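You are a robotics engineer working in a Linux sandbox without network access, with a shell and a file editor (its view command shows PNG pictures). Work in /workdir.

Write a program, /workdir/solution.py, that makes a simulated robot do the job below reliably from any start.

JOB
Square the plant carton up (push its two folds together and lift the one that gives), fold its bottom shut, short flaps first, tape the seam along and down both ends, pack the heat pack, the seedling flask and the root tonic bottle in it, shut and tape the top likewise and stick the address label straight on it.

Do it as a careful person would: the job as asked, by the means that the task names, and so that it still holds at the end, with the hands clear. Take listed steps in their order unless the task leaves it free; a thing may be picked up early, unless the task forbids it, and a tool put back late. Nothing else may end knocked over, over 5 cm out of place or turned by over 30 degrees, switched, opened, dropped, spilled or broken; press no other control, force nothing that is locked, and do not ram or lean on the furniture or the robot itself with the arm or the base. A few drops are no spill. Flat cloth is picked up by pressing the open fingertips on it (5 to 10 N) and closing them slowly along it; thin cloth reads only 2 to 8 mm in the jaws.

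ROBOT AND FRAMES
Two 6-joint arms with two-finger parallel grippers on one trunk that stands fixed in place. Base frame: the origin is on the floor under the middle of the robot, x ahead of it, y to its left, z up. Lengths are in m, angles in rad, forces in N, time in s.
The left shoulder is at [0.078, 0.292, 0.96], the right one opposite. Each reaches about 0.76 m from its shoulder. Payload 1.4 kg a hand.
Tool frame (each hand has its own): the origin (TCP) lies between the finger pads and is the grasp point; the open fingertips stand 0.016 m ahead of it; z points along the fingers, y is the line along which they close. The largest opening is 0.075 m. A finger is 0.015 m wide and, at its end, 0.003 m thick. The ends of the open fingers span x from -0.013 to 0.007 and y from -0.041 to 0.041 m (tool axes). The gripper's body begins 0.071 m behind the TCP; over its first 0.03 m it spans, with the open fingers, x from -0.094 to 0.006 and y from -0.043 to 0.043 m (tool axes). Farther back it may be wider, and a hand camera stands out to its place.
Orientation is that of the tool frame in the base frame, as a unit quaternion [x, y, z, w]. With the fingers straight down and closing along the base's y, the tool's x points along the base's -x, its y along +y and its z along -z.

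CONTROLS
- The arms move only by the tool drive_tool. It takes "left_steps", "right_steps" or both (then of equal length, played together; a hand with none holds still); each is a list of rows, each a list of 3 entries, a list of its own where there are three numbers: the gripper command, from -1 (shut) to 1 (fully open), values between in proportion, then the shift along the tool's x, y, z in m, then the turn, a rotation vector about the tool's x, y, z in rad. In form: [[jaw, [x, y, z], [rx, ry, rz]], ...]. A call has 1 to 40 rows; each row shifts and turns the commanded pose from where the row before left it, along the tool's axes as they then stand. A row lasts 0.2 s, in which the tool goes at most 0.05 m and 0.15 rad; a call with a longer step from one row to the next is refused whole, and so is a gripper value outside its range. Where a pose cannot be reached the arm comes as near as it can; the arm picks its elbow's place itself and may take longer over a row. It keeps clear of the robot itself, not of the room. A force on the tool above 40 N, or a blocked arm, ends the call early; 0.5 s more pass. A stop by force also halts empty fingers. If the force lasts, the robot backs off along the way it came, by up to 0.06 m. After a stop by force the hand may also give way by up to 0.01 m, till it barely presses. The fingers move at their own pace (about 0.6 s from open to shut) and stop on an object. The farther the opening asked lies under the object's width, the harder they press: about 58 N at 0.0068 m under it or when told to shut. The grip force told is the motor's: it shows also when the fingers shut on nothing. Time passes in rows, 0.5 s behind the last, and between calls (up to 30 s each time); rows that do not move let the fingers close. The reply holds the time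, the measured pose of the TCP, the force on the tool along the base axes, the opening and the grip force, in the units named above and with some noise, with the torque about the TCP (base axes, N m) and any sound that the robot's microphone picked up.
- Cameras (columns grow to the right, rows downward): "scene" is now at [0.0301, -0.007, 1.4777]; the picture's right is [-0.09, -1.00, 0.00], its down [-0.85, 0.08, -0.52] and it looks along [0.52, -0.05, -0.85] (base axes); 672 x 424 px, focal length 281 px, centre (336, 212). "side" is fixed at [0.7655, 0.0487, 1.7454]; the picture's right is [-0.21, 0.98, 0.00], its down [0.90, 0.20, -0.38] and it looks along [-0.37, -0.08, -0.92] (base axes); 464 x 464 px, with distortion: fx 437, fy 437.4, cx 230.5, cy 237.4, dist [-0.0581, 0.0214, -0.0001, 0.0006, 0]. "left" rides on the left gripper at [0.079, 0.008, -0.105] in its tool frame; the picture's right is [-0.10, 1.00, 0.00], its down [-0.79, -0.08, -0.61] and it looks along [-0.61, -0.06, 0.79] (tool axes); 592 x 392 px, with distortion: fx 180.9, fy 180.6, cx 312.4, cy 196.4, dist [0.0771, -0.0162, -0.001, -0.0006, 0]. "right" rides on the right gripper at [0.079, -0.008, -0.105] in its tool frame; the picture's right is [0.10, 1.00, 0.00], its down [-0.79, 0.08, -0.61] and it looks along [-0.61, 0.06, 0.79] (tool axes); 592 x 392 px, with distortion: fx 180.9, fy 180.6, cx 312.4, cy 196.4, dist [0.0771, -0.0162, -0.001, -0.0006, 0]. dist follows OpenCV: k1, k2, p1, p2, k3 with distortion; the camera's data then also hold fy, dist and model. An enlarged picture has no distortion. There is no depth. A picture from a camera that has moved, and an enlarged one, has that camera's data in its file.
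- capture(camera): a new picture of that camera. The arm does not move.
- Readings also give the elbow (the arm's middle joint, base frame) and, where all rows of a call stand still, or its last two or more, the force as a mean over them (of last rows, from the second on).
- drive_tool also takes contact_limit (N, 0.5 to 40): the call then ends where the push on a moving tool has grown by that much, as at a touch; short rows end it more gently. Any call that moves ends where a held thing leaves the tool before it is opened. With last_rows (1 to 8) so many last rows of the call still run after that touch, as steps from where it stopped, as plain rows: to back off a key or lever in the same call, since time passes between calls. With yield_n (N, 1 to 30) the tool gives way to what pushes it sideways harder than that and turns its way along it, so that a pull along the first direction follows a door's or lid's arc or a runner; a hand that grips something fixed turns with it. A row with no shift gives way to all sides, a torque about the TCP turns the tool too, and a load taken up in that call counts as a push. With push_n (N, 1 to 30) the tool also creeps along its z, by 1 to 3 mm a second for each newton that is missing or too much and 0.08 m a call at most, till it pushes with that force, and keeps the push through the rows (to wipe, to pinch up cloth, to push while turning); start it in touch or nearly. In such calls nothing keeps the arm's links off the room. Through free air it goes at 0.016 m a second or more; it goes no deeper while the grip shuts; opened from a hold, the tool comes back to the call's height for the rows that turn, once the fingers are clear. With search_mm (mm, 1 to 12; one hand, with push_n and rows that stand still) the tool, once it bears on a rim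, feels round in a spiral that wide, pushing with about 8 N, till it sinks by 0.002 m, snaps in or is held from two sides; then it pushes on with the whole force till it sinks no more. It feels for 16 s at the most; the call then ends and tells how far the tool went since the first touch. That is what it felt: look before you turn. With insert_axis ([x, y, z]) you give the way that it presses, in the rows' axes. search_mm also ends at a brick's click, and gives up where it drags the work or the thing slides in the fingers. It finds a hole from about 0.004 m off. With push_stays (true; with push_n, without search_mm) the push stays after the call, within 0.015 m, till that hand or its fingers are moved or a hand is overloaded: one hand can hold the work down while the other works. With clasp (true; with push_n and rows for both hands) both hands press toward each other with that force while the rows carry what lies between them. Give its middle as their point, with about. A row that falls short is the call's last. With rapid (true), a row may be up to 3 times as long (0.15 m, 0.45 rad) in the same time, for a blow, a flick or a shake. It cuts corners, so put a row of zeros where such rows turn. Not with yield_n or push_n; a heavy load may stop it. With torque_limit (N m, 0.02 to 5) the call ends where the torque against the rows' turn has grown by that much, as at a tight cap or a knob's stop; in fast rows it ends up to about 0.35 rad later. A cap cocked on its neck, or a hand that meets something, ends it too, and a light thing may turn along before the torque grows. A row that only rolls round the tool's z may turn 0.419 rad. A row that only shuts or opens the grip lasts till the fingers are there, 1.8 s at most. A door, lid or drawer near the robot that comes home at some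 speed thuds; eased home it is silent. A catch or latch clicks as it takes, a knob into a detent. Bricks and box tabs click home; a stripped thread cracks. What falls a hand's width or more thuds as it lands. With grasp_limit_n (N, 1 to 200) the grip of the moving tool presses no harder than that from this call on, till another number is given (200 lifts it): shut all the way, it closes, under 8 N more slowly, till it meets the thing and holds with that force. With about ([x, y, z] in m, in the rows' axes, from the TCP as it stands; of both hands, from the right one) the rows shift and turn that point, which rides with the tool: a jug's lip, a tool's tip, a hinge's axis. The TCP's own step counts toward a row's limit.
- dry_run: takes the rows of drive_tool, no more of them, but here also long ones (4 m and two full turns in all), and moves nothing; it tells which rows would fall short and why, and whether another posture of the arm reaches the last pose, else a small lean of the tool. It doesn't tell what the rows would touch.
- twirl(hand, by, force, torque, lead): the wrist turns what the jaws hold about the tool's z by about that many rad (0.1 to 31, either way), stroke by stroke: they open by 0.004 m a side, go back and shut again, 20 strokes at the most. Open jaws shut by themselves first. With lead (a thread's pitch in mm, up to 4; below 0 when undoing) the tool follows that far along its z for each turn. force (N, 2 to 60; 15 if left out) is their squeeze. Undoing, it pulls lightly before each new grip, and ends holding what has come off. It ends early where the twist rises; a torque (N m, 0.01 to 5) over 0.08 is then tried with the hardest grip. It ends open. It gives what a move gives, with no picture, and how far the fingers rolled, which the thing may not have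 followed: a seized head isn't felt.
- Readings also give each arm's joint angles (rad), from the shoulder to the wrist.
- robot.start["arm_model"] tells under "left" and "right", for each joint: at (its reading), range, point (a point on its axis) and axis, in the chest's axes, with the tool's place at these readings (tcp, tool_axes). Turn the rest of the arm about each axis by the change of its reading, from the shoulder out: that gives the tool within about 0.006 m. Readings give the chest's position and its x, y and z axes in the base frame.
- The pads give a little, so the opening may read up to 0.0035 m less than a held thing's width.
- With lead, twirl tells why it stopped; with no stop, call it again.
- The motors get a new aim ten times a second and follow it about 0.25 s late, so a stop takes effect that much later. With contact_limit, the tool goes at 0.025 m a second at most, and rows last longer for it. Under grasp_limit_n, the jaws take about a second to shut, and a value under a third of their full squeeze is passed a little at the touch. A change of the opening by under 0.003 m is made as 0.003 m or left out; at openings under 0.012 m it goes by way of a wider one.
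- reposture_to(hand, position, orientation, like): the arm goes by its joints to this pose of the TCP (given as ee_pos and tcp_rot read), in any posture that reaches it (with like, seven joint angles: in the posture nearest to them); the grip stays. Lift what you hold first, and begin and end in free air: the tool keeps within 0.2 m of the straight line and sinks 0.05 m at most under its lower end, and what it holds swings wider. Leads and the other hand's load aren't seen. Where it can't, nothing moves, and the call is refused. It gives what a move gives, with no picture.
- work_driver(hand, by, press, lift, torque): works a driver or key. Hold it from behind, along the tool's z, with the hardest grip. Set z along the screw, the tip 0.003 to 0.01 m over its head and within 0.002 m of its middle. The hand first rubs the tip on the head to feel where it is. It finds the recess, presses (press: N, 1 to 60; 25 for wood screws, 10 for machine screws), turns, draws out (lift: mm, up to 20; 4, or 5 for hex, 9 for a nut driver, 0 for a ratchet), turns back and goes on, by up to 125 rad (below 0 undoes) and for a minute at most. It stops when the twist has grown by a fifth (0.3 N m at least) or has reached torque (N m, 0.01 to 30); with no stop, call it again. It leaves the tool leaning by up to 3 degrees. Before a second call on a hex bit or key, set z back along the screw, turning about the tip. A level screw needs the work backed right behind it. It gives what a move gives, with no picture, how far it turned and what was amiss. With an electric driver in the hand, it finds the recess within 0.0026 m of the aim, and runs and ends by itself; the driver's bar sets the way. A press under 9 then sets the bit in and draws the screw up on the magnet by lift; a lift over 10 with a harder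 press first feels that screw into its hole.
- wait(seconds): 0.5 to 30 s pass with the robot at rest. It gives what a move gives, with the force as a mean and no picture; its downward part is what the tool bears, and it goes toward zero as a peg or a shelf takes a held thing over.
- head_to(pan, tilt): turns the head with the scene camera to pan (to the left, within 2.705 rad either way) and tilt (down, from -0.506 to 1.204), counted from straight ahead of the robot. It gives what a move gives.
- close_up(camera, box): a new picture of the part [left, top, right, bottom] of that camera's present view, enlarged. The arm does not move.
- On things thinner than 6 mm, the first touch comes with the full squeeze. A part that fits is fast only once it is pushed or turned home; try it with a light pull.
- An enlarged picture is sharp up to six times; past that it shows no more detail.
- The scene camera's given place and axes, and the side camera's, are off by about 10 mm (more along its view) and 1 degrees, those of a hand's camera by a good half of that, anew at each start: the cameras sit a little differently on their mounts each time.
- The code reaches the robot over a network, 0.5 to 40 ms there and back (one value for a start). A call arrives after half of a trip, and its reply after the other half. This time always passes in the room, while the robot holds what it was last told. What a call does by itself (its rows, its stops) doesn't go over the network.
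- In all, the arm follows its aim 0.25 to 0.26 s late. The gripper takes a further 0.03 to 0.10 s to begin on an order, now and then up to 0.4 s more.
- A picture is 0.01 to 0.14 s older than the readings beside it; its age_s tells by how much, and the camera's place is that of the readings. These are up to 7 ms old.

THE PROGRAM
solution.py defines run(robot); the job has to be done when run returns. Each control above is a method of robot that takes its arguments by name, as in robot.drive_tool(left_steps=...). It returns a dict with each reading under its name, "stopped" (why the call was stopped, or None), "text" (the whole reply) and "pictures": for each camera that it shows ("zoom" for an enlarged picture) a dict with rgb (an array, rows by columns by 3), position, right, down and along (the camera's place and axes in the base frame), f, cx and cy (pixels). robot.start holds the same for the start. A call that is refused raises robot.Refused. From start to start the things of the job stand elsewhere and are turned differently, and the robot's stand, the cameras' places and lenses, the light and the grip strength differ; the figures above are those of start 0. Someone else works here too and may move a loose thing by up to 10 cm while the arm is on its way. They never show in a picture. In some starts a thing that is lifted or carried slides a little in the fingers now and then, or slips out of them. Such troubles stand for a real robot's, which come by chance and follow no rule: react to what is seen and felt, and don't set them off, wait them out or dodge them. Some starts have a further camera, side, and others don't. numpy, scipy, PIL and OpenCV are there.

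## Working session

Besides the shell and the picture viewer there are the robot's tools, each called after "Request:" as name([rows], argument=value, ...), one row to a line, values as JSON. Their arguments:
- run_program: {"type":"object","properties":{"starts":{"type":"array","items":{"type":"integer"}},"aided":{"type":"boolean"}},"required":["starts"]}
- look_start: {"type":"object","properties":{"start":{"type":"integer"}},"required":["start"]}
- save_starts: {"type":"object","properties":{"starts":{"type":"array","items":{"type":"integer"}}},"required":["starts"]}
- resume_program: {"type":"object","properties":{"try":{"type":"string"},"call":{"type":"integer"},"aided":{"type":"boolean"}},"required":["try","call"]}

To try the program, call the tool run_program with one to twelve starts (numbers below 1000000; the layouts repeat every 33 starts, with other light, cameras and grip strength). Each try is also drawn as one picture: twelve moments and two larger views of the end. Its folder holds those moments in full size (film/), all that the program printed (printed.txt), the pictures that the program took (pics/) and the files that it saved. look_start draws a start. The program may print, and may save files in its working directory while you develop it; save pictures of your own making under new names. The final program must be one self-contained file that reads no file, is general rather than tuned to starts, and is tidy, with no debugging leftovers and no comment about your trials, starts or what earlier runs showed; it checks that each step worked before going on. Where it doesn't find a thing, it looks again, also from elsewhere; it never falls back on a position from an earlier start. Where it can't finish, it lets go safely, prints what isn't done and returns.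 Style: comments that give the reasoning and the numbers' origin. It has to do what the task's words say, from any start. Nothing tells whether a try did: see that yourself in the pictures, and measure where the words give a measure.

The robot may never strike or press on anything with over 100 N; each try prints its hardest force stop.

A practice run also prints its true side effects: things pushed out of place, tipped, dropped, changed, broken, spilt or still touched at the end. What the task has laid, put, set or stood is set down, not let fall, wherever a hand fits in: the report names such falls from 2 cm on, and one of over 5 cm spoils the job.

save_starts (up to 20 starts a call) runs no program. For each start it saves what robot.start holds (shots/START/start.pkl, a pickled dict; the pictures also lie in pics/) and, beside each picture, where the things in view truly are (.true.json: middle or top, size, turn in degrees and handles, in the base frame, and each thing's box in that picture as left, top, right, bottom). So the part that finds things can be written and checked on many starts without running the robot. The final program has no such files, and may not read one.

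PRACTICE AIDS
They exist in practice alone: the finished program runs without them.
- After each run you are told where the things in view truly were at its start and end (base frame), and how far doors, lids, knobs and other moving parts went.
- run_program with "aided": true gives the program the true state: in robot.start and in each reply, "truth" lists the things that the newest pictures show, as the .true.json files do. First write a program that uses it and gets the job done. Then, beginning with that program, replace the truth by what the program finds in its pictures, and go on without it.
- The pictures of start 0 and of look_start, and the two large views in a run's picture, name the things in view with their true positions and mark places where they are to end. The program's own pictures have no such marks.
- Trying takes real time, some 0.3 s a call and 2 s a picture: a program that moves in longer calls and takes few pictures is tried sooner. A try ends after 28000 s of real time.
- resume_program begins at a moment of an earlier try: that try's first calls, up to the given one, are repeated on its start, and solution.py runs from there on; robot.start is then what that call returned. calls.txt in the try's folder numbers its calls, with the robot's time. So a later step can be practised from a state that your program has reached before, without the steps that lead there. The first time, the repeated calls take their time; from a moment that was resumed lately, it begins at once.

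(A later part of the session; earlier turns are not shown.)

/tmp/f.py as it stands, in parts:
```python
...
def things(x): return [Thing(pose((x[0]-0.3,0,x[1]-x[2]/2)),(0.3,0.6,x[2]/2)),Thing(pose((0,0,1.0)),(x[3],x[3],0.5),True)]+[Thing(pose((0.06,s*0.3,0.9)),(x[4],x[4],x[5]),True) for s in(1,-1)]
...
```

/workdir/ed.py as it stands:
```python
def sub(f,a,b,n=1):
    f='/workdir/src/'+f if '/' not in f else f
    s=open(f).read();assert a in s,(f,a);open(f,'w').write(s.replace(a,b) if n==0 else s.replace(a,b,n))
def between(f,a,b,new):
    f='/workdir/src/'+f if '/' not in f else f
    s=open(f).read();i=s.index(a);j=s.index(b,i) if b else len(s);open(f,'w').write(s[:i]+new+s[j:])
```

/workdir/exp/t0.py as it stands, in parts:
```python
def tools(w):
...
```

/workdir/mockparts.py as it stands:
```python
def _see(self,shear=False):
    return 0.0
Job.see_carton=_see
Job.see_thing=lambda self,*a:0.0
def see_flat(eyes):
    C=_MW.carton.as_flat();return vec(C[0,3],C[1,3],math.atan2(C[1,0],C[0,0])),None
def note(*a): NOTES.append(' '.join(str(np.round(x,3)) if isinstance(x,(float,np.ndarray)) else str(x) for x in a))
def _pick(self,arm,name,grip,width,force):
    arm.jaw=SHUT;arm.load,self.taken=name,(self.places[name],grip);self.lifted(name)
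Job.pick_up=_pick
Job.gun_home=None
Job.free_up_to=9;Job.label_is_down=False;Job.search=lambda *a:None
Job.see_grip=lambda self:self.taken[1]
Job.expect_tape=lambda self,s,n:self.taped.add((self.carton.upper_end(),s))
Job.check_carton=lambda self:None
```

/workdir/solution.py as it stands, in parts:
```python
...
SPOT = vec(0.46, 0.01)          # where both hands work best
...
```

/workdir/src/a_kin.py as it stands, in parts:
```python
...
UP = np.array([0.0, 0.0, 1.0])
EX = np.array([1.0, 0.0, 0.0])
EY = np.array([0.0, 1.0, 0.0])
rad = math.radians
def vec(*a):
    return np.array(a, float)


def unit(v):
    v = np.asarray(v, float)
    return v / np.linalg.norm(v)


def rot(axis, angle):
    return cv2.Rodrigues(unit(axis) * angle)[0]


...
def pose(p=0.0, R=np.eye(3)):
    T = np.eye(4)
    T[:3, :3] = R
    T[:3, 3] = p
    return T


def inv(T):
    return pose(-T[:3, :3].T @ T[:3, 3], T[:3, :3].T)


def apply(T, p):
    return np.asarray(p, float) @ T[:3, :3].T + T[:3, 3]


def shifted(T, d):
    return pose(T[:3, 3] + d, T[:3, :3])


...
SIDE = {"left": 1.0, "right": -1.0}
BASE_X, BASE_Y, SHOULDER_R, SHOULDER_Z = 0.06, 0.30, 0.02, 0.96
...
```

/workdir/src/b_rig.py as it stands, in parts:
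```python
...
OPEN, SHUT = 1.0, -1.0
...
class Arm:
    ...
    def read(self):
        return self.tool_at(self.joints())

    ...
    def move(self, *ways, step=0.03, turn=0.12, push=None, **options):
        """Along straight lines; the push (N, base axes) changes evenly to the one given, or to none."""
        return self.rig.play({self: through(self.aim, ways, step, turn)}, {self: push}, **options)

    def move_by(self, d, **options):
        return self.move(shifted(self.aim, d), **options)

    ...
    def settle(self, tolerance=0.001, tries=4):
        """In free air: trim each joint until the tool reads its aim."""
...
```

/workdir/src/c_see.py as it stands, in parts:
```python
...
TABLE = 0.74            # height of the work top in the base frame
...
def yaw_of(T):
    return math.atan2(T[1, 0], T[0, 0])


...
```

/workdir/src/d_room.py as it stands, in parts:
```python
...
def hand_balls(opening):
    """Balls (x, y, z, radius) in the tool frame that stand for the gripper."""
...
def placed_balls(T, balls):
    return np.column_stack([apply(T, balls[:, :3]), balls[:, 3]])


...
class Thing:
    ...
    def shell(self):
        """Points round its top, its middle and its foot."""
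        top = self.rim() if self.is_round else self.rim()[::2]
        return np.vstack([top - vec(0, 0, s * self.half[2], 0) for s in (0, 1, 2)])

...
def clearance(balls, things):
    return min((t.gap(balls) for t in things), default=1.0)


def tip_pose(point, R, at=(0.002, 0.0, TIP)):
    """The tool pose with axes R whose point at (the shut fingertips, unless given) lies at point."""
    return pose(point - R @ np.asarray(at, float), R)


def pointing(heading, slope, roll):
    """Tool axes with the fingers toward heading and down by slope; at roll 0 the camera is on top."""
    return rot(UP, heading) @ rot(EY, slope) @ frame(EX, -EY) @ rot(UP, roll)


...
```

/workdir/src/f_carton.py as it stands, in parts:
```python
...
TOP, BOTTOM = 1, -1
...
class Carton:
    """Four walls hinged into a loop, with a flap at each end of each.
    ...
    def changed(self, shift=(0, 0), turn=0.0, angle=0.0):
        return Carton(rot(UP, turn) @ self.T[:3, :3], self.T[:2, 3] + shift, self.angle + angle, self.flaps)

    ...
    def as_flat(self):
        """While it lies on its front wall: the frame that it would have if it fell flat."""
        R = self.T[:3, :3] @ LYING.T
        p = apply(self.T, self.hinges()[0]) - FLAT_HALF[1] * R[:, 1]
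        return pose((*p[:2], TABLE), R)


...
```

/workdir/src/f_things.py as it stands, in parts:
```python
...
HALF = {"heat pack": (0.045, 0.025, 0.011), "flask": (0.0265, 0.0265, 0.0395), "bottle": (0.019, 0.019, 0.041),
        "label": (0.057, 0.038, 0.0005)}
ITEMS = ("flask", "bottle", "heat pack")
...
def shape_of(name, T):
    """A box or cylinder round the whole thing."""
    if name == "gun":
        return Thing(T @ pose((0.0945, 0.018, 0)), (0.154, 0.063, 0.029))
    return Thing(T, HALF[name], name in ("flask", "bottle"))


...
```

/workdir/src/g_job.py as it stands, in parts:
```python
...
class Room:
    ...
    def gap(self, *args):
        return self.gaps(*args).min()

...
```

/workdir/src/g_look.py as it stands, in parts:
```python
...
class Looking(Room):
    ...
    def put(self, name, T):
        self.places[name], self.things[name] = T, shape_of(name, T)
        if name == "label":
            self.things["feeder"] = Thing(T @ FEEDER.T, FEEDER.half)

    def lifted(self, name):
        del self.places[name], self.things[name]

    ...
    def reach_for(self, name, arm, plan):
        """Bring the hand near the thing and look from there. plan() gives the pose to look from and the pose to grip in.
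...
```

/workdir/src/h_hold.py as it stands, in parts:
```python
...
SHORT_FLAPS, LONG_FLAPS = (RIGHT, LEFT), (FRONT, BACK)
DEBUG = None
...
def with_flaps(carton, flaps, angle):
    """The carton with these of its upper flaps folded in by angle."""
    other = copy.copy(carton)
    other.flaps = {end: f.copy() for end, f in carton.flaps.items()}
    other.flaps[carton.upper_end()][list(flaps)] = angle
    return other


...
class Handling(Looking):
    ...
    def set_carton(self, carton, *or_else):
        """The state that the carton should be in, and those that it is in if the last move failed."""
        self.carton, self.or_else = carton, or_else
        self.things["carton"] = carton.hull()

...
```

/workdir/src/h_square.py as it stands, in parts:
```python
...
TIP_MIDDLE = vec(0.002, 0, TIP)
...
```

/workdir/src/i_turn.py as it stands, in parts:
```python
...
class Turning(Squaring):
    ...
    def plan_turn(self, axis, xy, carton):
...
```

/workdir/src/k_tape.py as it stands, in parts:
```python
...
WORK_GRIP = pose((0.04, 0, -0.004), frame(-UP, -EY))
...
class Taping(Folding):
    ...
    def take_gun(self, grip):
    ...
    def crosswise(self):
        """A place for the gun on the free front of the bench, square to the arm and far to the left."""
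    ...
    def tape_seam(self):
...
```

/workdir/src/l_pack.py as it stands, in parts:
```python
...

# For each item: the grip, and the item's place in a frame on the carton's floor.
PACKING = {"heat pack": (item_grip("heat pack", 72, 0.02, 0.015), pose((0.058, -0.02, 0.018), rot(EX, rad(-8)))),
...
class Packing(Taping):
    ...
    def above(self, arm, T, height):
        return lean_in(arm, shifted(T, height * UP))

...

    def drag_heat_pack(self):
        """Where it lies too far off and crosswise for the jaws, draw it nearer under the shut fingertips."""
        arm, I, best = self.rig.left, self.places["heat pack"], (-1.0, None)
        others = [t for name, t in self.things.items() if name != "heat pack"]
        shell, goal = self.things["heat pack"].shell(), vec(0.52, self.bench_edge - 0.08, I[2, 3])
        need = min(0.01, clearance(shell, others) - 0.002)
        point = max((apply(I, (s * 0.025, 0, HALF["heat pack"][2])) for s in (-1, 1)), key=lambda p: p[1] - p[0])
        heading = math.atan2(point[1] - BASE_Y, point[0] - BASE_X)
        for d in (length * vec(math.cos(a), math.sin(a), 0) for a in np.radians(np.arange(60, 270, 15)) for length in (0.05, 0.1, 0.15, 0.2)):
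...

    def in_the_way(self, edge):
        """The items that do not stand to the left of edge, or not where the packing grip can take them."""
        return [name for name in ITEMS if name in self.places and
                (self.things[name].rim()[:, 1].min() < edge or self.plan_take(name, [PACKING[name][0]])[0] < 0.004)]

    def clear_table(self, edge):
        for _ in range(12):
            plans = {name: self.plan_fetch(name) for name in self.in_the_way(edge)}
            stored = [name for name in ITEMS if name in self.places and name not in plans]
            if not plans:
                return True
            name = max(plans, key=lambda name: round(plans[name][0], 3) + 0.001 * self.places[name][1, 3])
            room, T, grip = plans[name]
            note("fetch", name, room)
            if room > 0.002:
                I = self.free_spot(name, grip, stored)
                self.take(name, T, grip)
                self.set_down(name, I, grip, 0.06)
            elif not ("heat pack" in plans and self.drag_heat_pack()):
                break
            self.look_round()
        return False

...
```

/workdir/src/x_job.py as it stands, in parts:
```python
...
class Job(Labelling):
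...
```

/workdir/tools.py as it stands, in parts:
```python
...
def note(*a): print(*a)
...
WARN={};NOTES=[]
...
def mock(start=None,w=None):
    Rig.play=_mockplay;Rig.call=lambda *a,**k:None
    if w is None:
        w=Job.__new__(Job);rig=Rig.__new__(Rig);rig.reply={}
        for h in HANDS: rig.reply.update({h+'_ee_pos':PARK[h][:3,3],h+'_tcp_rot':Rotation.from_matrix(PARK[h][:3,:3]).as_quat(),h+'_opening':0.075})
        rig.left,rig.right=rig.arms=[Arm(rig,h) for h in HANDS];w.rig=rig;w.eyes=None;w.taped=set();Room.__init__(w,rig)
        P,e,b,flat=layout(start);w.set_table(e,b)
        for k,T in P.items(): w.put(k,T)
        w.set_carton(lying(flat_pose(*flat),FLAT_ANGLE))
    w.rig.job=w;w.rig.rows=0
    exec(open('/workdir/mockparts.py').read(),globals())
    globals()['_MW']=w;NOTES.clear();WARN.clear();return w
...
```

```bash
cd /workdir && grep -n "drag\|!!\|MISHAP\|heat pack.*hand\|heat pack left" runs/092_start65/log.txt | cut -c1-230 | head -24; sed -n '/^def ik/,/^PARK/p' src/a_kin.py | head -60; grep -n "Q_LOW\|Q_HIGH\|^PARK" src/a_kin.py | head
```

```text
45:[152] drag 0.04650767315480986 [0.   0.05 0.  ]
46:[156] see heat pack left [ 0.6934 -0.013 ] 106.92915050771053 share 0.99 moved 0.0043
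54:[177] drag 0.07527804763449647 [0.0259 0.0966 0.    ]
55:[180] see heat pack left [0.6934 0.0179] 106.0907226639899 share 0.94 moved 0.0057
63:[197] drag 0.03853674866840234 [0.0129 0.0483 0.    ]
72:[234] drag 0.173894223950546 [0.  0.2 0. ]
73:[236] see heat pack left [0.6968 0.0249] 105.65790558305605 share 0.91 moved 0.0059
81:[254] drag 0.17388727499006162 [0.  0.2 0. ]
82:[258] see heat pack left [0.6996 0.0258] 105.14539336398299 share 0.92 moved 0.0081
90:[279] drag 0.17268633664598593 [0.  0.2 0. ]
91:[283] see heat pack left [0.7037 0.025 ] 106.21587637959726 share 0.99 moved 0.0055
99:[304] drag 0.17263873753119263 [0.  0.2 0. ]
100:[306] see heat pack left [0.7024 0.0229] 106.2432039145913 share 0.99 moved 0.0044
108:[323] drag 0.172597638248689 [0.  0.2 0. ]
109:[327] see heat pack left [0.706  0.0248] 106.22484826238039 share 1.00 moved 0.0072
117:[345] drag 0.17255452790854836 [0.  0.2 0. ]
118:[347] see heat pack left [0.7033 0.0225] 106.28318490065689 share 0.99 moved 0.0047
126:[364] drag 0.1721245073145024 [0.  0.2 0. ]
127:[367] see heat pack left [0.7058 0.0237] 105.86304185323861 share 0.98 moved 0.0043
128:  !! call 371 drive_tool stopped in row 4 (left hand): the force on the tool passed its limit at 40 N (the readings are from after the stop); the commanded pose is now the measured one []
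129:[371] MISHAP stopped in row 4 (left hand): the force on the tool passed its limit at 40 N (the readings are from after the stop); the commanded pose is now the mea
139:[383] drag 0.1720938216039447 [0.  0.2 0. ]
140:[386] see heat pack left [0.7069 0.0238] 106.01693752718417 share 0.99 moved 0.0052
148:[404] drag 0.1720432684132267 [0.  0.2 0. ]
def ik(hand, T, offset=0.0):
    """Joints for a tool pose (elbow up), and by how many rad they keep off their ends (< 0: out of reach)."""
    w = T[:3, 3] - HAND_Z * T[:3, 2] - HAND_X * T[:3, 0] - (BASE_X, SIDE[hand] * BASE_Y, SHOULDER_Z)
    yaw = math.atan2(w[1], w[0])
    c, s = math.cos(yaw), math.sin(yaw)
    M = np.array([[c, s, 0], [-s, c, 0], [0, 0, 1]]) @ T[:3, :3] @ TOOL_AT_ZERO.T
    pitch = math.atan2(-M[2, 0], M[0, 0])
    r = math.hypot(w[0], w[1]) - SHOULDER_R - WRIST * math.cos(pitch)
    z = w[2] + WRIST * math.sin(pitch)
    d = math.hypot(r, z)
    bend = math.acos(min(1.0, max(-1.0, (d * d - UPPER ** 2 - FORE ** 2) / (2 * UPPER * FORE))))
    q2 = math.atan2(r, z) - math.atan2(FORE * math.sin(bend), UPPER + FORE * math.cos(bend))
    q3 = bend + FORE_BEND
    q = vec(yaw, q2, q3, wrap(pitch - q2 - q3 + math.pi / 2), math.asin(min(1.0, max(-1.0, M[1, 0]))),
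            math.atan2(-M[1, 2], M[1, 1]))
    margin = min((q - offset - Q_LOW).min(), (Q_HIGH - q + offset).min())
    # A stretched elbow is stiff to steer, so the last centimetres of reach count as a joint's end too.
    return q, min(margin, (UPPER + FORE - 0.004 - d) * 10)

91:Q_LOW = vec(-2.58, -1.536, 0.035, -1.536, -1.536, -2.059)
92:Q_HIGH = vec(2.58, 2.059, 3.054, 1.536, 1.536, 2.059)
142:    margin = min((q - offset - Q_LOW).min(), (Q_HIGH - q + offset).min())
```

```bash
cd /workdir && python3 - <<'E'
from ed import *
between('src/l_pack.py',"    def drag_heat_pack(self):","    def in_the_way",'''    def pushing_pose(self, point, d):
        """An arm, and the pose from which its shut fingertips can push this point of the heat pack along d."""
        item, fingers = self.things["heat pack"], hand_balls(0.0)
        for arm in self.rig.arms:
            bearing = math.atan2(point[1] - SIDE[arm.hand] * BASE_Y, point[0] - BASE_X)
            for slope, roll in ((s, r) for s in (60, 50, 42, 36, 31, 27) for r in (180, 135, -135, 105, -105)):
                T = tip_pose(vec(*point[:2], TABLE + 0.008), pointing(bearing, rad(slope), rad(roll)))
                back = next((b for b in np.arange(0.01, 0.06, 0.004) if item.gap(placed_balls(shifted(T, -b * unit(d)), fingers)) > 0.005), 1.0)
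                T, stroke = shifted(T, -back * unit(d)), d + 0.008 * unit(d)
                way = [shifted(T, s) for s in (0.03 * UP, *np.linspace(0 * d, stroke, 4))]
                if min(map(arm.margin, way)) > 0.06 and min(self.gap(arm, P, ("arm", "heat pack"), 0.0) for P in way) > 0.004:
                    return arm, T, stroke
        return None

    def nudge_heat_pack(self):
        """Where it lies too far off and crosswise for the jaws, push it nearer and round. Returns whether there was a way."""
        I, (a, b, _) = self.places["heat pack"], HALF["heat pack"]
        others = [t for name, t in self.things.items() if name not in ("heat pack", "carton")]

        def cost(I):
            x, y = I[:2, 3] - (BASE_X, BASE_Y)
            crowded = max(0, 0.035 - clearance(shape_of("heat pack", I).shell(), others))
            return math.hypot(x, y) + 0.1 * math.sin(yaw_of(I) - math.atan2(y, x)) ** 2 + 3 * crowded

        spots = [(vec(u, s * b, 0), -s * EY) for s in (-1, 1) for u in (-0.035, -0.02, 0, 0.02, 0.035)]
        spots += [(vec(s * a, u, 0), -s * EX) for s in (-1, 1) for u in (-0.016, 0, 0.016)]
        strokes = [(spot, length * I[:3, :3] @ rot(UP, rad(slant)) @ inward)
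                   for spot, inward in spots for slant in (-35, 0, 35) for length in (0.03, 0.05, 0.07)]
        for spot, d in sorted(strokes, key=lambda stroke: cost(pushed(I, *stroke))):
            if cost(pushed(I, spot, d)) > cost(I) - 0.005:
                return False
            if plan := self.pushing_pose(apply(I, spot), d):
                break
        else:
            return False
        arm, T, stroke = plan
        note("nudge", arm.hand, I[:2, 3], math.degrees(yaw_of(I)), spot, d, cost(I), cost(pushed(I, spot, d)), math.degrees(yaw_of(pushed(I, spot, d))))
        arm.jaw, arm.push_at, held = SHUT, TIP_MIDDLE, inv(I) @ T
        T = self.reach_for("heat pack", arm, lambda: (self.above(arm, self.places["heat pack"] @ held, 0.07), self.places["heat pack"] @ held))
        arm.move(shifted(T, 0.025 * UP))
        arm.settle(0.002)
        arm.move(T, step=0.008)
        arm.settle(0.002, 2)
        if DEBUG: DEBUG("nudge")
        arm.move_by(stroke, step=0.006, push=0.5 * unit(d))
        if DEBUG: DEBUG("nudged")
        self.put("heat pack", pushed(self.places["heat pack"], spot, d))
        arm.move(self.above(arm, shifted(arm.aim, -0.006 * unit(d)), 0.04), step=0.012)
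        return True

''')
sub('src/l_pack.py',"self.drag_heat_pack()","self.nudge_heat_pack()")
sub('src/l_pack.py',"for _ in range(12):","for _ in range(16):")
sub('src/l_pack.py',"# For each item: the grip",'''def pushed(I, spot, d):
    """Where the heat pack comes to lie when this spot of it is pushed along d; its corners, 0.05 m out, take the friction."""
    for _ in range(8):
        lever = np.cross(UP, I[:3, :3] @ spot)
        turn = lever @ d / 8 / (0.05 ** 2 + lever @ lever)
        I = pose(I[:3, 3] + d / 8 - turn * lever, rot(UP, turn) @ I[:3, :3])
    return I


# For each item: the grip''')
E
cat >> mockparts.py <<'E'
fit_flat=lambda view,guess,usable=None:guess
covered=lambda *a:np.zeros(1,bool)
class _E:
    def close(self,*a,**k): return None
_MW0=None
E
sed -i 's/w.eyes=None;/w.eyes=type("E",(),{"close":lambda *a,**k:None})();/' tools.py; sed -n '/^def _mockplay/,/^def layout/p' tools.py | head -40; time ./mj -s2 -knudge,fetch 9 28 32 1 31
```

```text
def _mockplay(self,paths,pushes=None,**o):
    w=self.job;n=max(len(p) for p in paths.values())
    for i in range(n):
        for a,p in paths.items():
            f=(pushes or {}).get(a);f=np.zeros(3) if f is None else np.asarray(f,float)
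            a.push=f[i] if f.ndim==2 else a.push+(f-a.push)/(n-i)
            a.told=a.command(p[min(i,len(p)-1)],a.push)
        T={a:body_balls(a.hand,a.told,(a.jaw+1)/2*MAX_OPENING) for a in self.arms};g=balls_gap(*T.values())
        if g<0.03: _warn('told arms',g)
        for a in paths:
            if own_gap(T[a])<0.01: _warn(a.hand+' told own',own_gap(T[a]))
            if ik(a.hand,a.told)[1]<0.01: _warn(a.hand+' told margin',ik(a.hand,a.told)[1])
            if apart(a.told,a.aim)[0]>0.12: _warn(a.hand+' told far',-apart(a.told,a.aim)[0])
        _setreply(self);B={a:w.balls(a) for a in self.arms}
        g=balls_gap(*B.values())
        if g<-0.004: _warn('arms',g)
        for a in paths:
            if a.margin(a.aim)<0.03: _warn(a.hand+' margin',a.margin(a.aim))
            if own_gap(B[a])<0.02: _warn(a.hand+' own',own_gap(B[a]))
            for k,t in w.things.items():
                if k!='carton' and t.gap(B[a])<0.003: _warn(a.hand+' '+k,t.gap(B[a]))
    self.rows+=n+3
    return None
def warns():
    m={}
    for (fn,kind),v in WARN.items(): k=(fn.split(':')[0],kind);m[k]=min(m.get(k,9),v)
    return '; '.join('%s %s %.3f'%(*k,v) for k,v in m.items())
def why(w,arm,way,cartons,op):
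    names=['joint','own','table']+[k for k in w.things if k!='carton'];out=[]
    depth=(TIP-hand_balls(op)[:,2])/0.07
    for T,c in zip(way,cartons):
        g=w.gaps(arm,T,('arm','carton'),op);cg=c.gaps(w.balls(arm,T,op)[len(w.held[arm.hand]):]);cg[:len(depth)]=np.where(depth>0.2,cg[:len(depth)]/np.clip(depth,0.2,1),1)
        q=arm.solve(T)[0];m=np.minimum(q-Q_LOW,Q_HIGH-q);n=names[g.argmin()]
        if n=='joint': n='q%d'%(m.argmin()+1) if m.min()/8<g.min()+1e-4 else 'reach'
        out.append('%s %.0f'%((n,g.min()*1000) if g.min()<cg.min() else ('c%d'%cg.argmin(),cg.min()*1000)))
    return ' | '.join(out)
def views(n,start):
    out={}
    for tag,d,t,h,T in pickle.load(open(rundir(n,start)+'/views.pkl','rb')):
        v=View.__new__(View);v.__dict__.update(d);v.truth=t;v.hiding=h;v.tools=T;out[tag]=v
9 (7s)   lay the tape gun ready: take_gun left gun -0.027 
   make room: nudge_heat_pack left heat pack -0.009 fetch flask 0.008 | fetch bottle 0.008 | fetch heat pack -1.0 | nudge left [0.669 0.316] 94.0 [ 0.035 -0.025  0.   ] [-0.07  -0.005  0.   ] 0.76 0.624 130.603 | fetch heat pack 0.008
28 (6s)   lay the tape gun ready: take_gun left gun -0.027 
   make room: nudge_heat_pack left heat pack -0.011 fetch bottle 0.008 | fetch flask 0.008 | fetch heat pack -1.0 | nudge left [0.716 0.251] 86.0 [ 0.035 -0.025  0.   ] [-0.06  -0.036  0.   ] 0.781 0.7 103.485 | fetch heat pack 0.005 | fetch heat pack 0.008
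32 (19s)   lay the tape gun ready: take_gun left gun -0.028 
   make room: nudge_heat_pack left heat pack -0.010 FAILED an item cannot be reached @make_room fetch bottle 0.008 | fetch flask 0.008 | fetch heat pack -0.032 | nudge left [ 0.694 -0.018] 107.0 [ 0.035 -0.025  0.   ] [-0.018 -0.024  0.   ] 0.765 0.759 113.396 | fetch heat pack -0.025 | fetch heat pack -0.025
1 (6s)   lay the tape gun ready: take_gun left gun -0.027 
   make room:  fetch flask 0.008 | fetch bottle 0.008 | fetch heat pack 0.007
31 (6s)   lay the tape gun ready: take_gun left gun -0.027 
   make room:  fetch flask 0.008 | fetch bottle 0.008 | fetch heat pack 0.004
real	0m26.262s
user	0m43.968s
sys	0m1.027s
```

```bash
cd /workdir && cat > /tmp/hp.py <<'E'
exec(open('/workdir/tools.py').read())
w=mock(32)
for n in ('flask','bottle','gun'): w.lifted(n)
I=w.places['heat pack'];a,b,_=HALF['heat pack']
print(w.carton.as_flat()[:2,3],yaw_of(w.carton.as_flat()),w.things['feeder'].T[:2,3])
spots = [(vec(u, s * b, 0), -s * EY) for s in (-1, 1) for u in (-0.035, 0, 0.035)]
spots += [(vec(s * a, u, 0), -s * EX) for s in (-1, 1) for u in (-0.016, 0, 0.016)]
for nocarton in (0,1):
  if nocarton: del w.things['carton']
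  for spot,inward in spots:
    out=[]
    for slant in (-35,0,35):
        for L in (0.03,0.07):
            d=L*I[:3,:3]@rot(UP,rad(slant))@inward;p=w.pushing_pose(apply(I,spot),d)
            if p: J=pushed(I,spot,d);out.append('%d/%.2f %s %s y%.0f'%(slant,L,p[0].hand[0],J[:2,3].round(3),math.degrees(yaw_of(J))))
    print(spot[:2],apply(I,spot)[:2].round(3),' | '.join(out))
E
python3 /tmp/hp.py
```

```text
[0.5154 0.0668] -0.22689280275926282 [ 0.674  -0.1962]
[-0.035 -0.025] [ 0.728 -0.044] 
[ 0.    -0.025] [ 0.718 -0.011] 
[ 0.035 -0.025] [0.708 0.023] 35/0.03 l [ 0.68  -0.043] y113 | 35/0.07 l [ 0.664 -0.076] y124
[-0.035  0.025] [ 0.68  -0.059] 35/0.03 l [0.708 0.007] y113
[0.    0.025] [ 0.67  -0.025] -35/0.03 l [ 0.721 -0.024] y116 | 0/0.03 l [ 0.723 -0.009] y107 | 35/0.03 l [0.713 0.002] y98 | 35/0.07 l [0.738 0.028] y85
[0.035 0.025] [0.66  0.008] 35/0.03 l [ 0.704 -0.003] y90 | 35/0.07 l [0.715 0.021] y70
[-0.045 -0.016] [ 0.722 -0.056] 
[-0.045  0.   ] [ 0.707 -0.061] 
[-0.045  0.016] [ 0.692 -0.066] 
[ 0.045 -0.016] [0.696 0.03 ] -35/0.03 l [ 0.689 -0.047] y112 | -35/0.07 l [ 0.684 -0.084] y121 | 0/0.03 l [ 0.697 -0.046] y100 | 35/0.03 l [ 0.705 -0.034] y92
[0.045 0.   ] [0.681 0.025] -35/0.03 l [ 0.693 -0.043] y118 | -35/0.07 l [ 0.692 -0.074] y136 | 0/0.03 l [ 0.703 -0.047] y107 | 0/0.07 l [ 0.714 -0.085] y107 | 35/0.03 l [ 0.709 -0.038] y96
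[0.045 0.016] [0.666 0.02 ] -35/0.03 l [ 0.694 -0.038] y122 | -35/0.07 l [ 0.691 -0.06 ] y144 | 0/0.03 l [ 0.707 -0.043] y114
[-0.035 -0.025] [ 0.728 -0.044] 
[ 0.    -0.025] [ 0.718 -0.011] 
[ 0.035 -0.025] [0.708 0.023] 0/0.03 l [ 0.676 -0.029] y122 | 0/0.07 l [ 0.654 -0.04 ] y144 | 35/0.03 l [ 0.68  -0.043] y113 | 35/0.07 l [ 0.664 -0.076] y124
[-0.035  0.025] [ 0.68  -0.059] -35/0.03 l [ 0.71  -0.025] y124 | 0/0.03 l [ 0.712 -0.007] y122 | 35/0.03 l [0.708 0.007] y113 | 35/0.07 l [0.724 0.04 ] y124
[0.    0.025] [ 0.67  -0.025] -35/0.03 l [ 0.721 -0.024] y116 | 0/0.03 l [ 0.723 -0.009] y107 | 0/0.07 l [0.761 0.002] y107 | 35/0.03 l [0.713 0.002] y98 | 35/0.07 l [0.738 0.028] y85
[0.035 0.025] [0.66  0.008] -35/0.03 l [ 0.719 -0.031] y101 | -35/0.07 l [ 0.751 -0.049] y90 | 0/0.03 l [ 0.715 -0.017] y92 | 0/0.07 l [ 0.739 -0.014] y70 | 35/0.03 l [ 0.704 -0.003] y90 | 35/0.07 l [0.715 0.021] y70
[-0.045 -0.016] [ 0.722 -0.056] 
[-0.045  0.   ] [ 0.707 -0.061] 
[-0.045  0.016] [ 0.692 -0.066] -35/0.03 l [0.699 0.011] y112 | -35/0.07 l [0.704 0.048] y121
[ 0.045 -0.016] [0.696 0.03 ] -35/0.03 l [ 0.689 -0.047] y112 | -35/0.07 l [ 0.684 -0.084] y121 | 0/0.03 l [ 0.697 -0.046] y100 | 0/0.07 l [ 0.7   -0.082] y89 | 35/0.03 l [ 0.705 -0.034] y92
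[0.045 0.   ] [0.681 0.025] -35/0.03 l [ 0.693 -0.043] y118 | -35/0.07 l [ 0.692 -0.074] y136 | 0/0.03 l [ 0.703 -0.047] y107 | 0/0.07 l [ 0.714 -0.085] y107 | 35/0.03 l [ 0.709 -0.038] y96 | 35/0.07 l [ 0.727 -0.063] y78
[0.045 0.016] [0.666 0.02 ] -35/0.03 l [ 0.694 -0.038] y122 | -35/0.07 l [ 0.691 -0.06 ] y144 | 0/0.03 l [ 0.707 -0.043] y114 | 0/0.07 l [ 0.725 -0.075] y125 | 35/0.03 l [ 0.714 -0.039] y102 | 35/0.07 l [ 0.739 -0.067] y93
```

```bash
cd /workdir && python3 - <<'E'
from ed import *
sub('src/l_pack.py','''                if min(map(arm.margin, way)) > 0.06 and min(self.gap(arm, P, ("arm", "heat pack"), 0.0) for P in way) > 0.004:''','''                skips = [("arm", "heat pack")] * 2 + [("arm", "heat pack", "carton")] * 3      # the flat carton is pushed along
                if min(map(arm.margin, way)) > 0.06 and min(self.gap(arm, P, skip, 0.0) for P, skip in zip(way, skips)) > 0.004:''')
E
cat >> mockparts.py <<'E'
def _see(self,shear=False):
    while 'heat pack' in self.things and self.carton.angle<0.1 and self.things['carton'].gap(self.things['heat pack'].shell())<0: self.set_carton(self.carton.changed((-0.003,0)))
    return 0.0
Job.see_carton=_see
E
./mj -s2 -knudge,fetch,flat 32 28
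```

```text
32 (7s)   lay the tape gun ready: take_gun left gun -0.028 
   make room: nudge_heat_pack left heat pack -0.009 fetch bottle 0.008 | fetch flask 0.008 | fetch heat pack -0.032 | nudge left [ 0.694 -0.018] 107.0 [ 0.035 -0.025  0.   ] [-0.067 -0.02   0.   ] 0.765 0.686 143.603 | fetch heat pack 0.004
28 (7s)   lay the tape gun ready: take_gun left gun -0.027 
   make room: nudge_heat_pack left heat pack -0.011 fetch bottle 0.008 | fetch flask 0.008 | fetch heat pack -1.0 | nudge left [0.716 0.251] 86.0 [ 0.035 -0.025  0.   ] [-0.06  -0.036  0.   ] 0.781 0.7 103.485 | fetch heat pack 0.005
```

```bash
cd /workdir && ./mj -kwith,slide 6 9 18 20 28 32 30 3 2>&1 | grep -v "take_gun left gun" | cut -c1-330
```

```text
   square the carton up: bend_walls told arms 0.020 slide flat [0, 0] 0.007 | with room -0.001 0.003 [0.504 0.059] | slide [0.504 0.059] 1.571 0.008
   stand it bottom up: go left told margin 0.005; go left margin -0.022; look_round left told margin 0.005; look_round left margin -0.009 with room 0.011 0.014 None
   tip it on end: turn_carton left own 0.005; turn_carton left told own 0.004; turn_carton left margin 0.023; go left told margin 0.005; go left margin 0.008; go left own -0.003; go left told own 0.003 with room 0.003 0.006 None
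   fold the top's short flaps in:  slide [0.48 0.  ] 1.571 0.014
   crease the top's near flap: leave_flap right own 0.001; leave_flap right told own 0.002 
   make room: nudge_heat_pack left heat pack -0.009 
   square the carton up: bend_walls told arms 0.017 slide flat [0, 0] 0.007 | with room -0.02 0.003 [0.505 0.065] | slide [0.505 0.065] 1.571 0.008
   stand it bottom up:  with room 0.011 0.014 None
   tip it on end: turn_carton left own 0.005; turn_carton left told own 0.004; turn_carton left margin 0.023; go left told margin 0.005; go left margin 0.008; go left own -0.003; go left told own 0.003 with room 0.003 0.006 None
   fold the top's short flaps in:  FAILED no hand finds room to slide the carton @fold_short_flaps>bring_carton>slide_carton slide [0.48 0.  ] 1.571 -0.003
   square the carton up: overbend left own 0.019; bend_walls right margin 0.021; bend_walls left own 0.018 slide flat [0, 0] 0.007 | with room 0.003 0.006 None
   stand it bottom up: go left told margin 0.005; go right told margin 0.005; go left margin -0.022; go right margin -0.022; look_round left told margin 0.005; look_round left margin -0.009; look_round right told margin 0.005; look_round right margin -0.009 with room 0.003 0.01 [0.53 0.02] | slide [0.53 0.02] 1.571 0.002
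   tip it on end: turn_carton left own 0.005; turn_carton left told own 0.004; turn_carton left margin 0.023; go left told margin 0.005; go left margin 0.008; go left own -0.003; go left told own 0.003 with room 0.003 0.006 None
   fold the top's short flaps in:  slide [0.48 0.  ] 1.571 0.02
   crease the top's near flap: leave_flap right own 0.001; leave_flap right told own 0.002 
   square the carton up: overbend left own 0.019; bend_walls left own 0.018 slide flat [0, 0] 0.007 | with room 0.003 0.006 None
   stand it bottom up:  with room 0.015 0.018 None
   tip it on end: turn_carton left own 0.005; turn_carton left told own 0.004; turn_carton left margin 0.023; go left told margin 0.005; go left margin 0.008; go left own -0.003; go left told own 0.003 with room 0.003 0.006 None
   fold the top's short flaps in:  slide [0.48 0.  ] 1.571 0.02
   crease the top's near flap: leave_flap right told own -0.007; leave_flap right own -0.007 
   make room: nudge_heat_pack left heat pack -0.011 
   square the carton up: overbend left own 0.019; bend_walls left own 0.018 slide flat [0, 0] 0.007 | with room 0.003 0.006 None
   stand it bottom up:  with room 0.011 0.014 None
   tip it on end: turn_carton left own 0.005; turn_carton left told own 0.004; turn_carton left margin 0.023; go left told margin 0.005; go left margin 0.008; go left own -0.003; go left told own 0.003 with room 0.003 0.006 None
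   fold the top's short flaps in:  slide [0.48 0.  ] 1.571 0.02
   crease the top's near flap: leave_flap right own 0.001; leave_flap right told own 0.002 
   make room: nudge_heat_pack left heat pack -0.009 
   square the carton up: overbend left own 0.019; bend_walls left own 0.018 slide flat [0, 0] 0.007 | with room 0.003 0.006 None
   stand it bottom up: go right told margin 0.005; go right margin -0.022; look_round right told margin 0.005; look_round right margin -0.009 with room 0.015 0.018 None
   tip it on end: turn_carton left own 0.005; turn_carton left told own 0.004; turn_carton left margin 0.023; go left told margin 0.005; go left margin 0.008; go left own -0.003; go left told own 0.003 with room 0.003 0.006 None
   fold the top's short flaps in:  slide [0.48 0.  ] 1.571 0.02
   crease the top's near flap: leave_flap right told own -0.007; leave_flap right own -0.007 
   square the carton up: overbend left own 0.019; bend_walls left own 0.018 slide flat [0, 0] 0.007 | with room 0.003 0.006 None
   stand it bottom up: go left flask 0.002 with room 0.007 0.01 None
   tip it on end: turn_carton left own 0.005; turn_carton left told own 0.004; turn_carton left margin 0.023; go left told margin 0.005; go left margin 0.008; go left own -0.003; go left told own 0.003 with room 0.003 0.006 None
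   fold the top's short flaps in:  slide [0.48 0.  ] 1.571 0.02
   crease the top's near flap: leave_flap right own 0.001; leave_flap right told own 0.002 
   square the carton up: overbend left own 0.019; bend_walls left own 0.018 slide flat [0, 0] 0.007 | with room 0.003 0.006 None
   stand it bottom up:  with room 0.014 0.017 None
   tip it on end: turn_carton left own 0.005; turn_carton left told own 0.004; turn_carton left margin 0.023; go left told margin 0.005; go left margin 0.008; go left own -0.003; go left told own 0.003 with room 0.003 0.006 None
   fold the top's short flaps in:  slide [0.48 0.  ] 1.571 0.02
   crease the top's near flap: leave_flap right own 0.001; leave_flap right told own 0.002 
```

```bash
cd /workdir && cat > /tmp/sp.py <<'E'
exec(open('/workdir/tools.py').read())
def shut(xy,h):
    c=Carton(rot(UP,h)@rot(EX,math.pi),xy);c.flaps[BOTTOM][:]=math.pi/2;return Carton(c.T[:3,:3],xy,flaps=c.flaps)
def one(a):
    x,y,h=a
    w=mock(20)
    for n in ITEMS: w.lifted(n)
    w.put('gun',w.crosswise())
    c=shut(vec(x,y),rad(h));w.set_carton(c)
    room=w.plan_turn(1,SPOT+(0.04,-0.01),c)[0]
    w.set_carton(with_flaps(c,LONG_FLAPS,0.73));w.take_gun(WORK_GRIP);WARN.clear()
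    global _lim
    try: w.tape_seam();e=''
    except Failed as ex: e=str(ex)
    return '%s clasp %.4f %s %s'%(a,room,'; '.join('%s %s %.3f'%(k[0].split(':')[0],k[1],v) for k,v in WARN.items() if 'far' not in k[1]),e)
from multiprocessing import Pool
with Pool(2) as p:
    for r in p.imap(one,[(x,y,h) for h in (30,25) for x in (0.445,0.46,0.475) for y in (0.055,0.035,0.015)]): print(r[:250])
E
sed -i 's/if g<0.03: _warn(.told arms.,g)/if g<TOLD: _warn("told arms",g)/' tools.py; sed -i '1a TOLD=0.03' tools.py; sed -i '1a TOLD=0.06' /tmp/sp.py; head -3 tools.py | cut -c1-100; python3 /tmp/sp.py
```

```text
import json,glob,pickle,os,sys
TOLD=0.03
for _f in ("/tmp/a.png","/tmp/b.png"):
(0.445, 0.055, 30) clasp 0.0029 tape_first_end told arms 0.052; tape_first_end told arms 0.052; steer told arms 0.051 
(0.445, 0.035, 30) clasp 0.0080 tape_first_end told arms 0.046; tape_first_end told arms 0.046; steer told arms 0.048; lift_hold told arms 0.060 
(0.445, 0.015, 30) clasp 0.0141 tape_first_end told arms 0.041; tape_first_end told arms 0.041; steer told arms 0.044; lift_hold told arms 0.055 
(0.46, 0.055, 30) clasp 0.0061 tape_first_end told arms 0.049; tape_first_end told arms 0.049; steer told arms 0.048; steer left margin -0.052; steer left told margin -0.040 
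(0.46, 0.035, 30) clasp 0.0131 tape_first_end told arms 0.043; tape_first_end told arms 0.043; steer told arms 0.042; lift_hold told arms 0.057; steer left margin -0.039; steer left told margin -0.040 
(0.46, 0.015, 30) clasp 0.0150 tape_first_end told arms 0.036; tape_first_end told arms 0.036; steer told arms 0.036; lift_hold told arms 0.053; lift_hold told arms 0.059; steer left told margin -0.035; steer left margin -0.032 
(0.475, 0.055, 30) clasp 0.0085 tape_first_end told arms 0.047; tape_first_end told arms 0.047; steer told arms 0.046; lift_hold told arms 0.059; steer left told margin -0.040; steer left margin -0.213 
(0.475, 0.035, 30) clasp 0.0149 tape_first_end told arms 0.041; tape_first_end told arms 0.041; steer told arms 0.040; lift_hold told arms 0.054; lift_hold told arms 0.059; steer left margin -0.200; steer left told margin -0.040 
(0.475, 0.015, 30) clasp 0.0150 tape_first_end told arms 0.032; tape_first_end told arms 0.032; steer told arms 0.033; lift_hold told arms 0.050; lift_hold told arms 0.056; steer left margin -0.195; steer left told margin -0.040 
(0.445, 0.055, 25) clasp -0.0090 steer left told margin -0.040; steer left margin -0.141 
(0.445, 0.035, 25) clasp 0.0020 tape_first_end told arms 0.055; steer left told margin -0.040; steer left margin -0.134 
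(0.445, 0.015, 25) clasp 0.0092 tape_first_end told arms 0.045; tape_first_end told arms 0.058; steer told arms 0.055; steer left told margin -0.040; steer left margin -0.134 
(0.46, 0.055, 25) clasp -0.0021 steer left told margin -0.040; steer left margin -0.305 
(0.46, 0.035, 25) clasp 0.0047 tape_first_end told arms 0.060; steer told arms 0.058; steer left told margin -0.040; steer left margin -0.302 
(0.46, 0.015, 25) clasp 0.0112 tape_first_end told arms 0.053; tape_first_end told arms 0.053; steer told arms 0.052; steer left told margin -0.040; steer left margin -0.306 
(0.475, 0.055, 25) clasp 0.0031 steer left told margin -0.040; steer left margin -0.391 
(0.475, 0.035, 25) clasp 0.0077 tape_first_end told arms 0.058; tape_first_end told arms 0.058; steer told arms 0.055; steer left told margin -0.040; steer left margin -0.391 
(0.475, 0.015, 25) clasp 0.0136 tape_first_end told arms 0.050; tape_first_end told arms 0.050; steer told arms 0.049; steer left margin -0.400; steer left told margin -0.040 
```

```bash
cd /workdir && cat > /tmp/hp.py <<'E'
exec(open('/workdir/tools.py').read())
for s in range(33):
    w=mock(s);f=w.things['feeder'];g=[f.gap(np.array([[x,y,0.78,0.137]])) for x,y in ((0.48,0.0),(0.46,0.01),(0.5,0.0),(0.445,0.03))]
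    if min(g)<0.04: print(s,f.T[:2,3].round(3),round(math.degrees(yaw_of(f.T))),np.round(g,3),'edge',w.table_edge)
E
python3 /tmp/hp.py
```

```text
5 [ 0.484 -0.22 ] 19 [0.012 0.028 0.008 0.052] edge 0.30000000000000004
6 [ 0.482 -0.206] -2 [0.009 0.018 0.009 0.037] edge 0.35000000000000003
9 [ 0.483 -0.203] -34 [-0.017 -0.007 -0.013  0.014] edge 0.30000000000000004
10 [ 0.519 -0.236] 6 [0.042 0.054 0.04  0.076] edge 0.30000000000000004
11 [ 0.589 -0.21 ] 0 [0.021 0.038 0.016 0.062] edge 0.35000000000000003
16 [ 0.489 -0.21 ] 0 [0.013 0.023 0.013 0.043] edge 0.25
18 [ 0.45  -0.218] -3 [0.023 0.032 0.024 0.051] edge 0.30000000000000004
```

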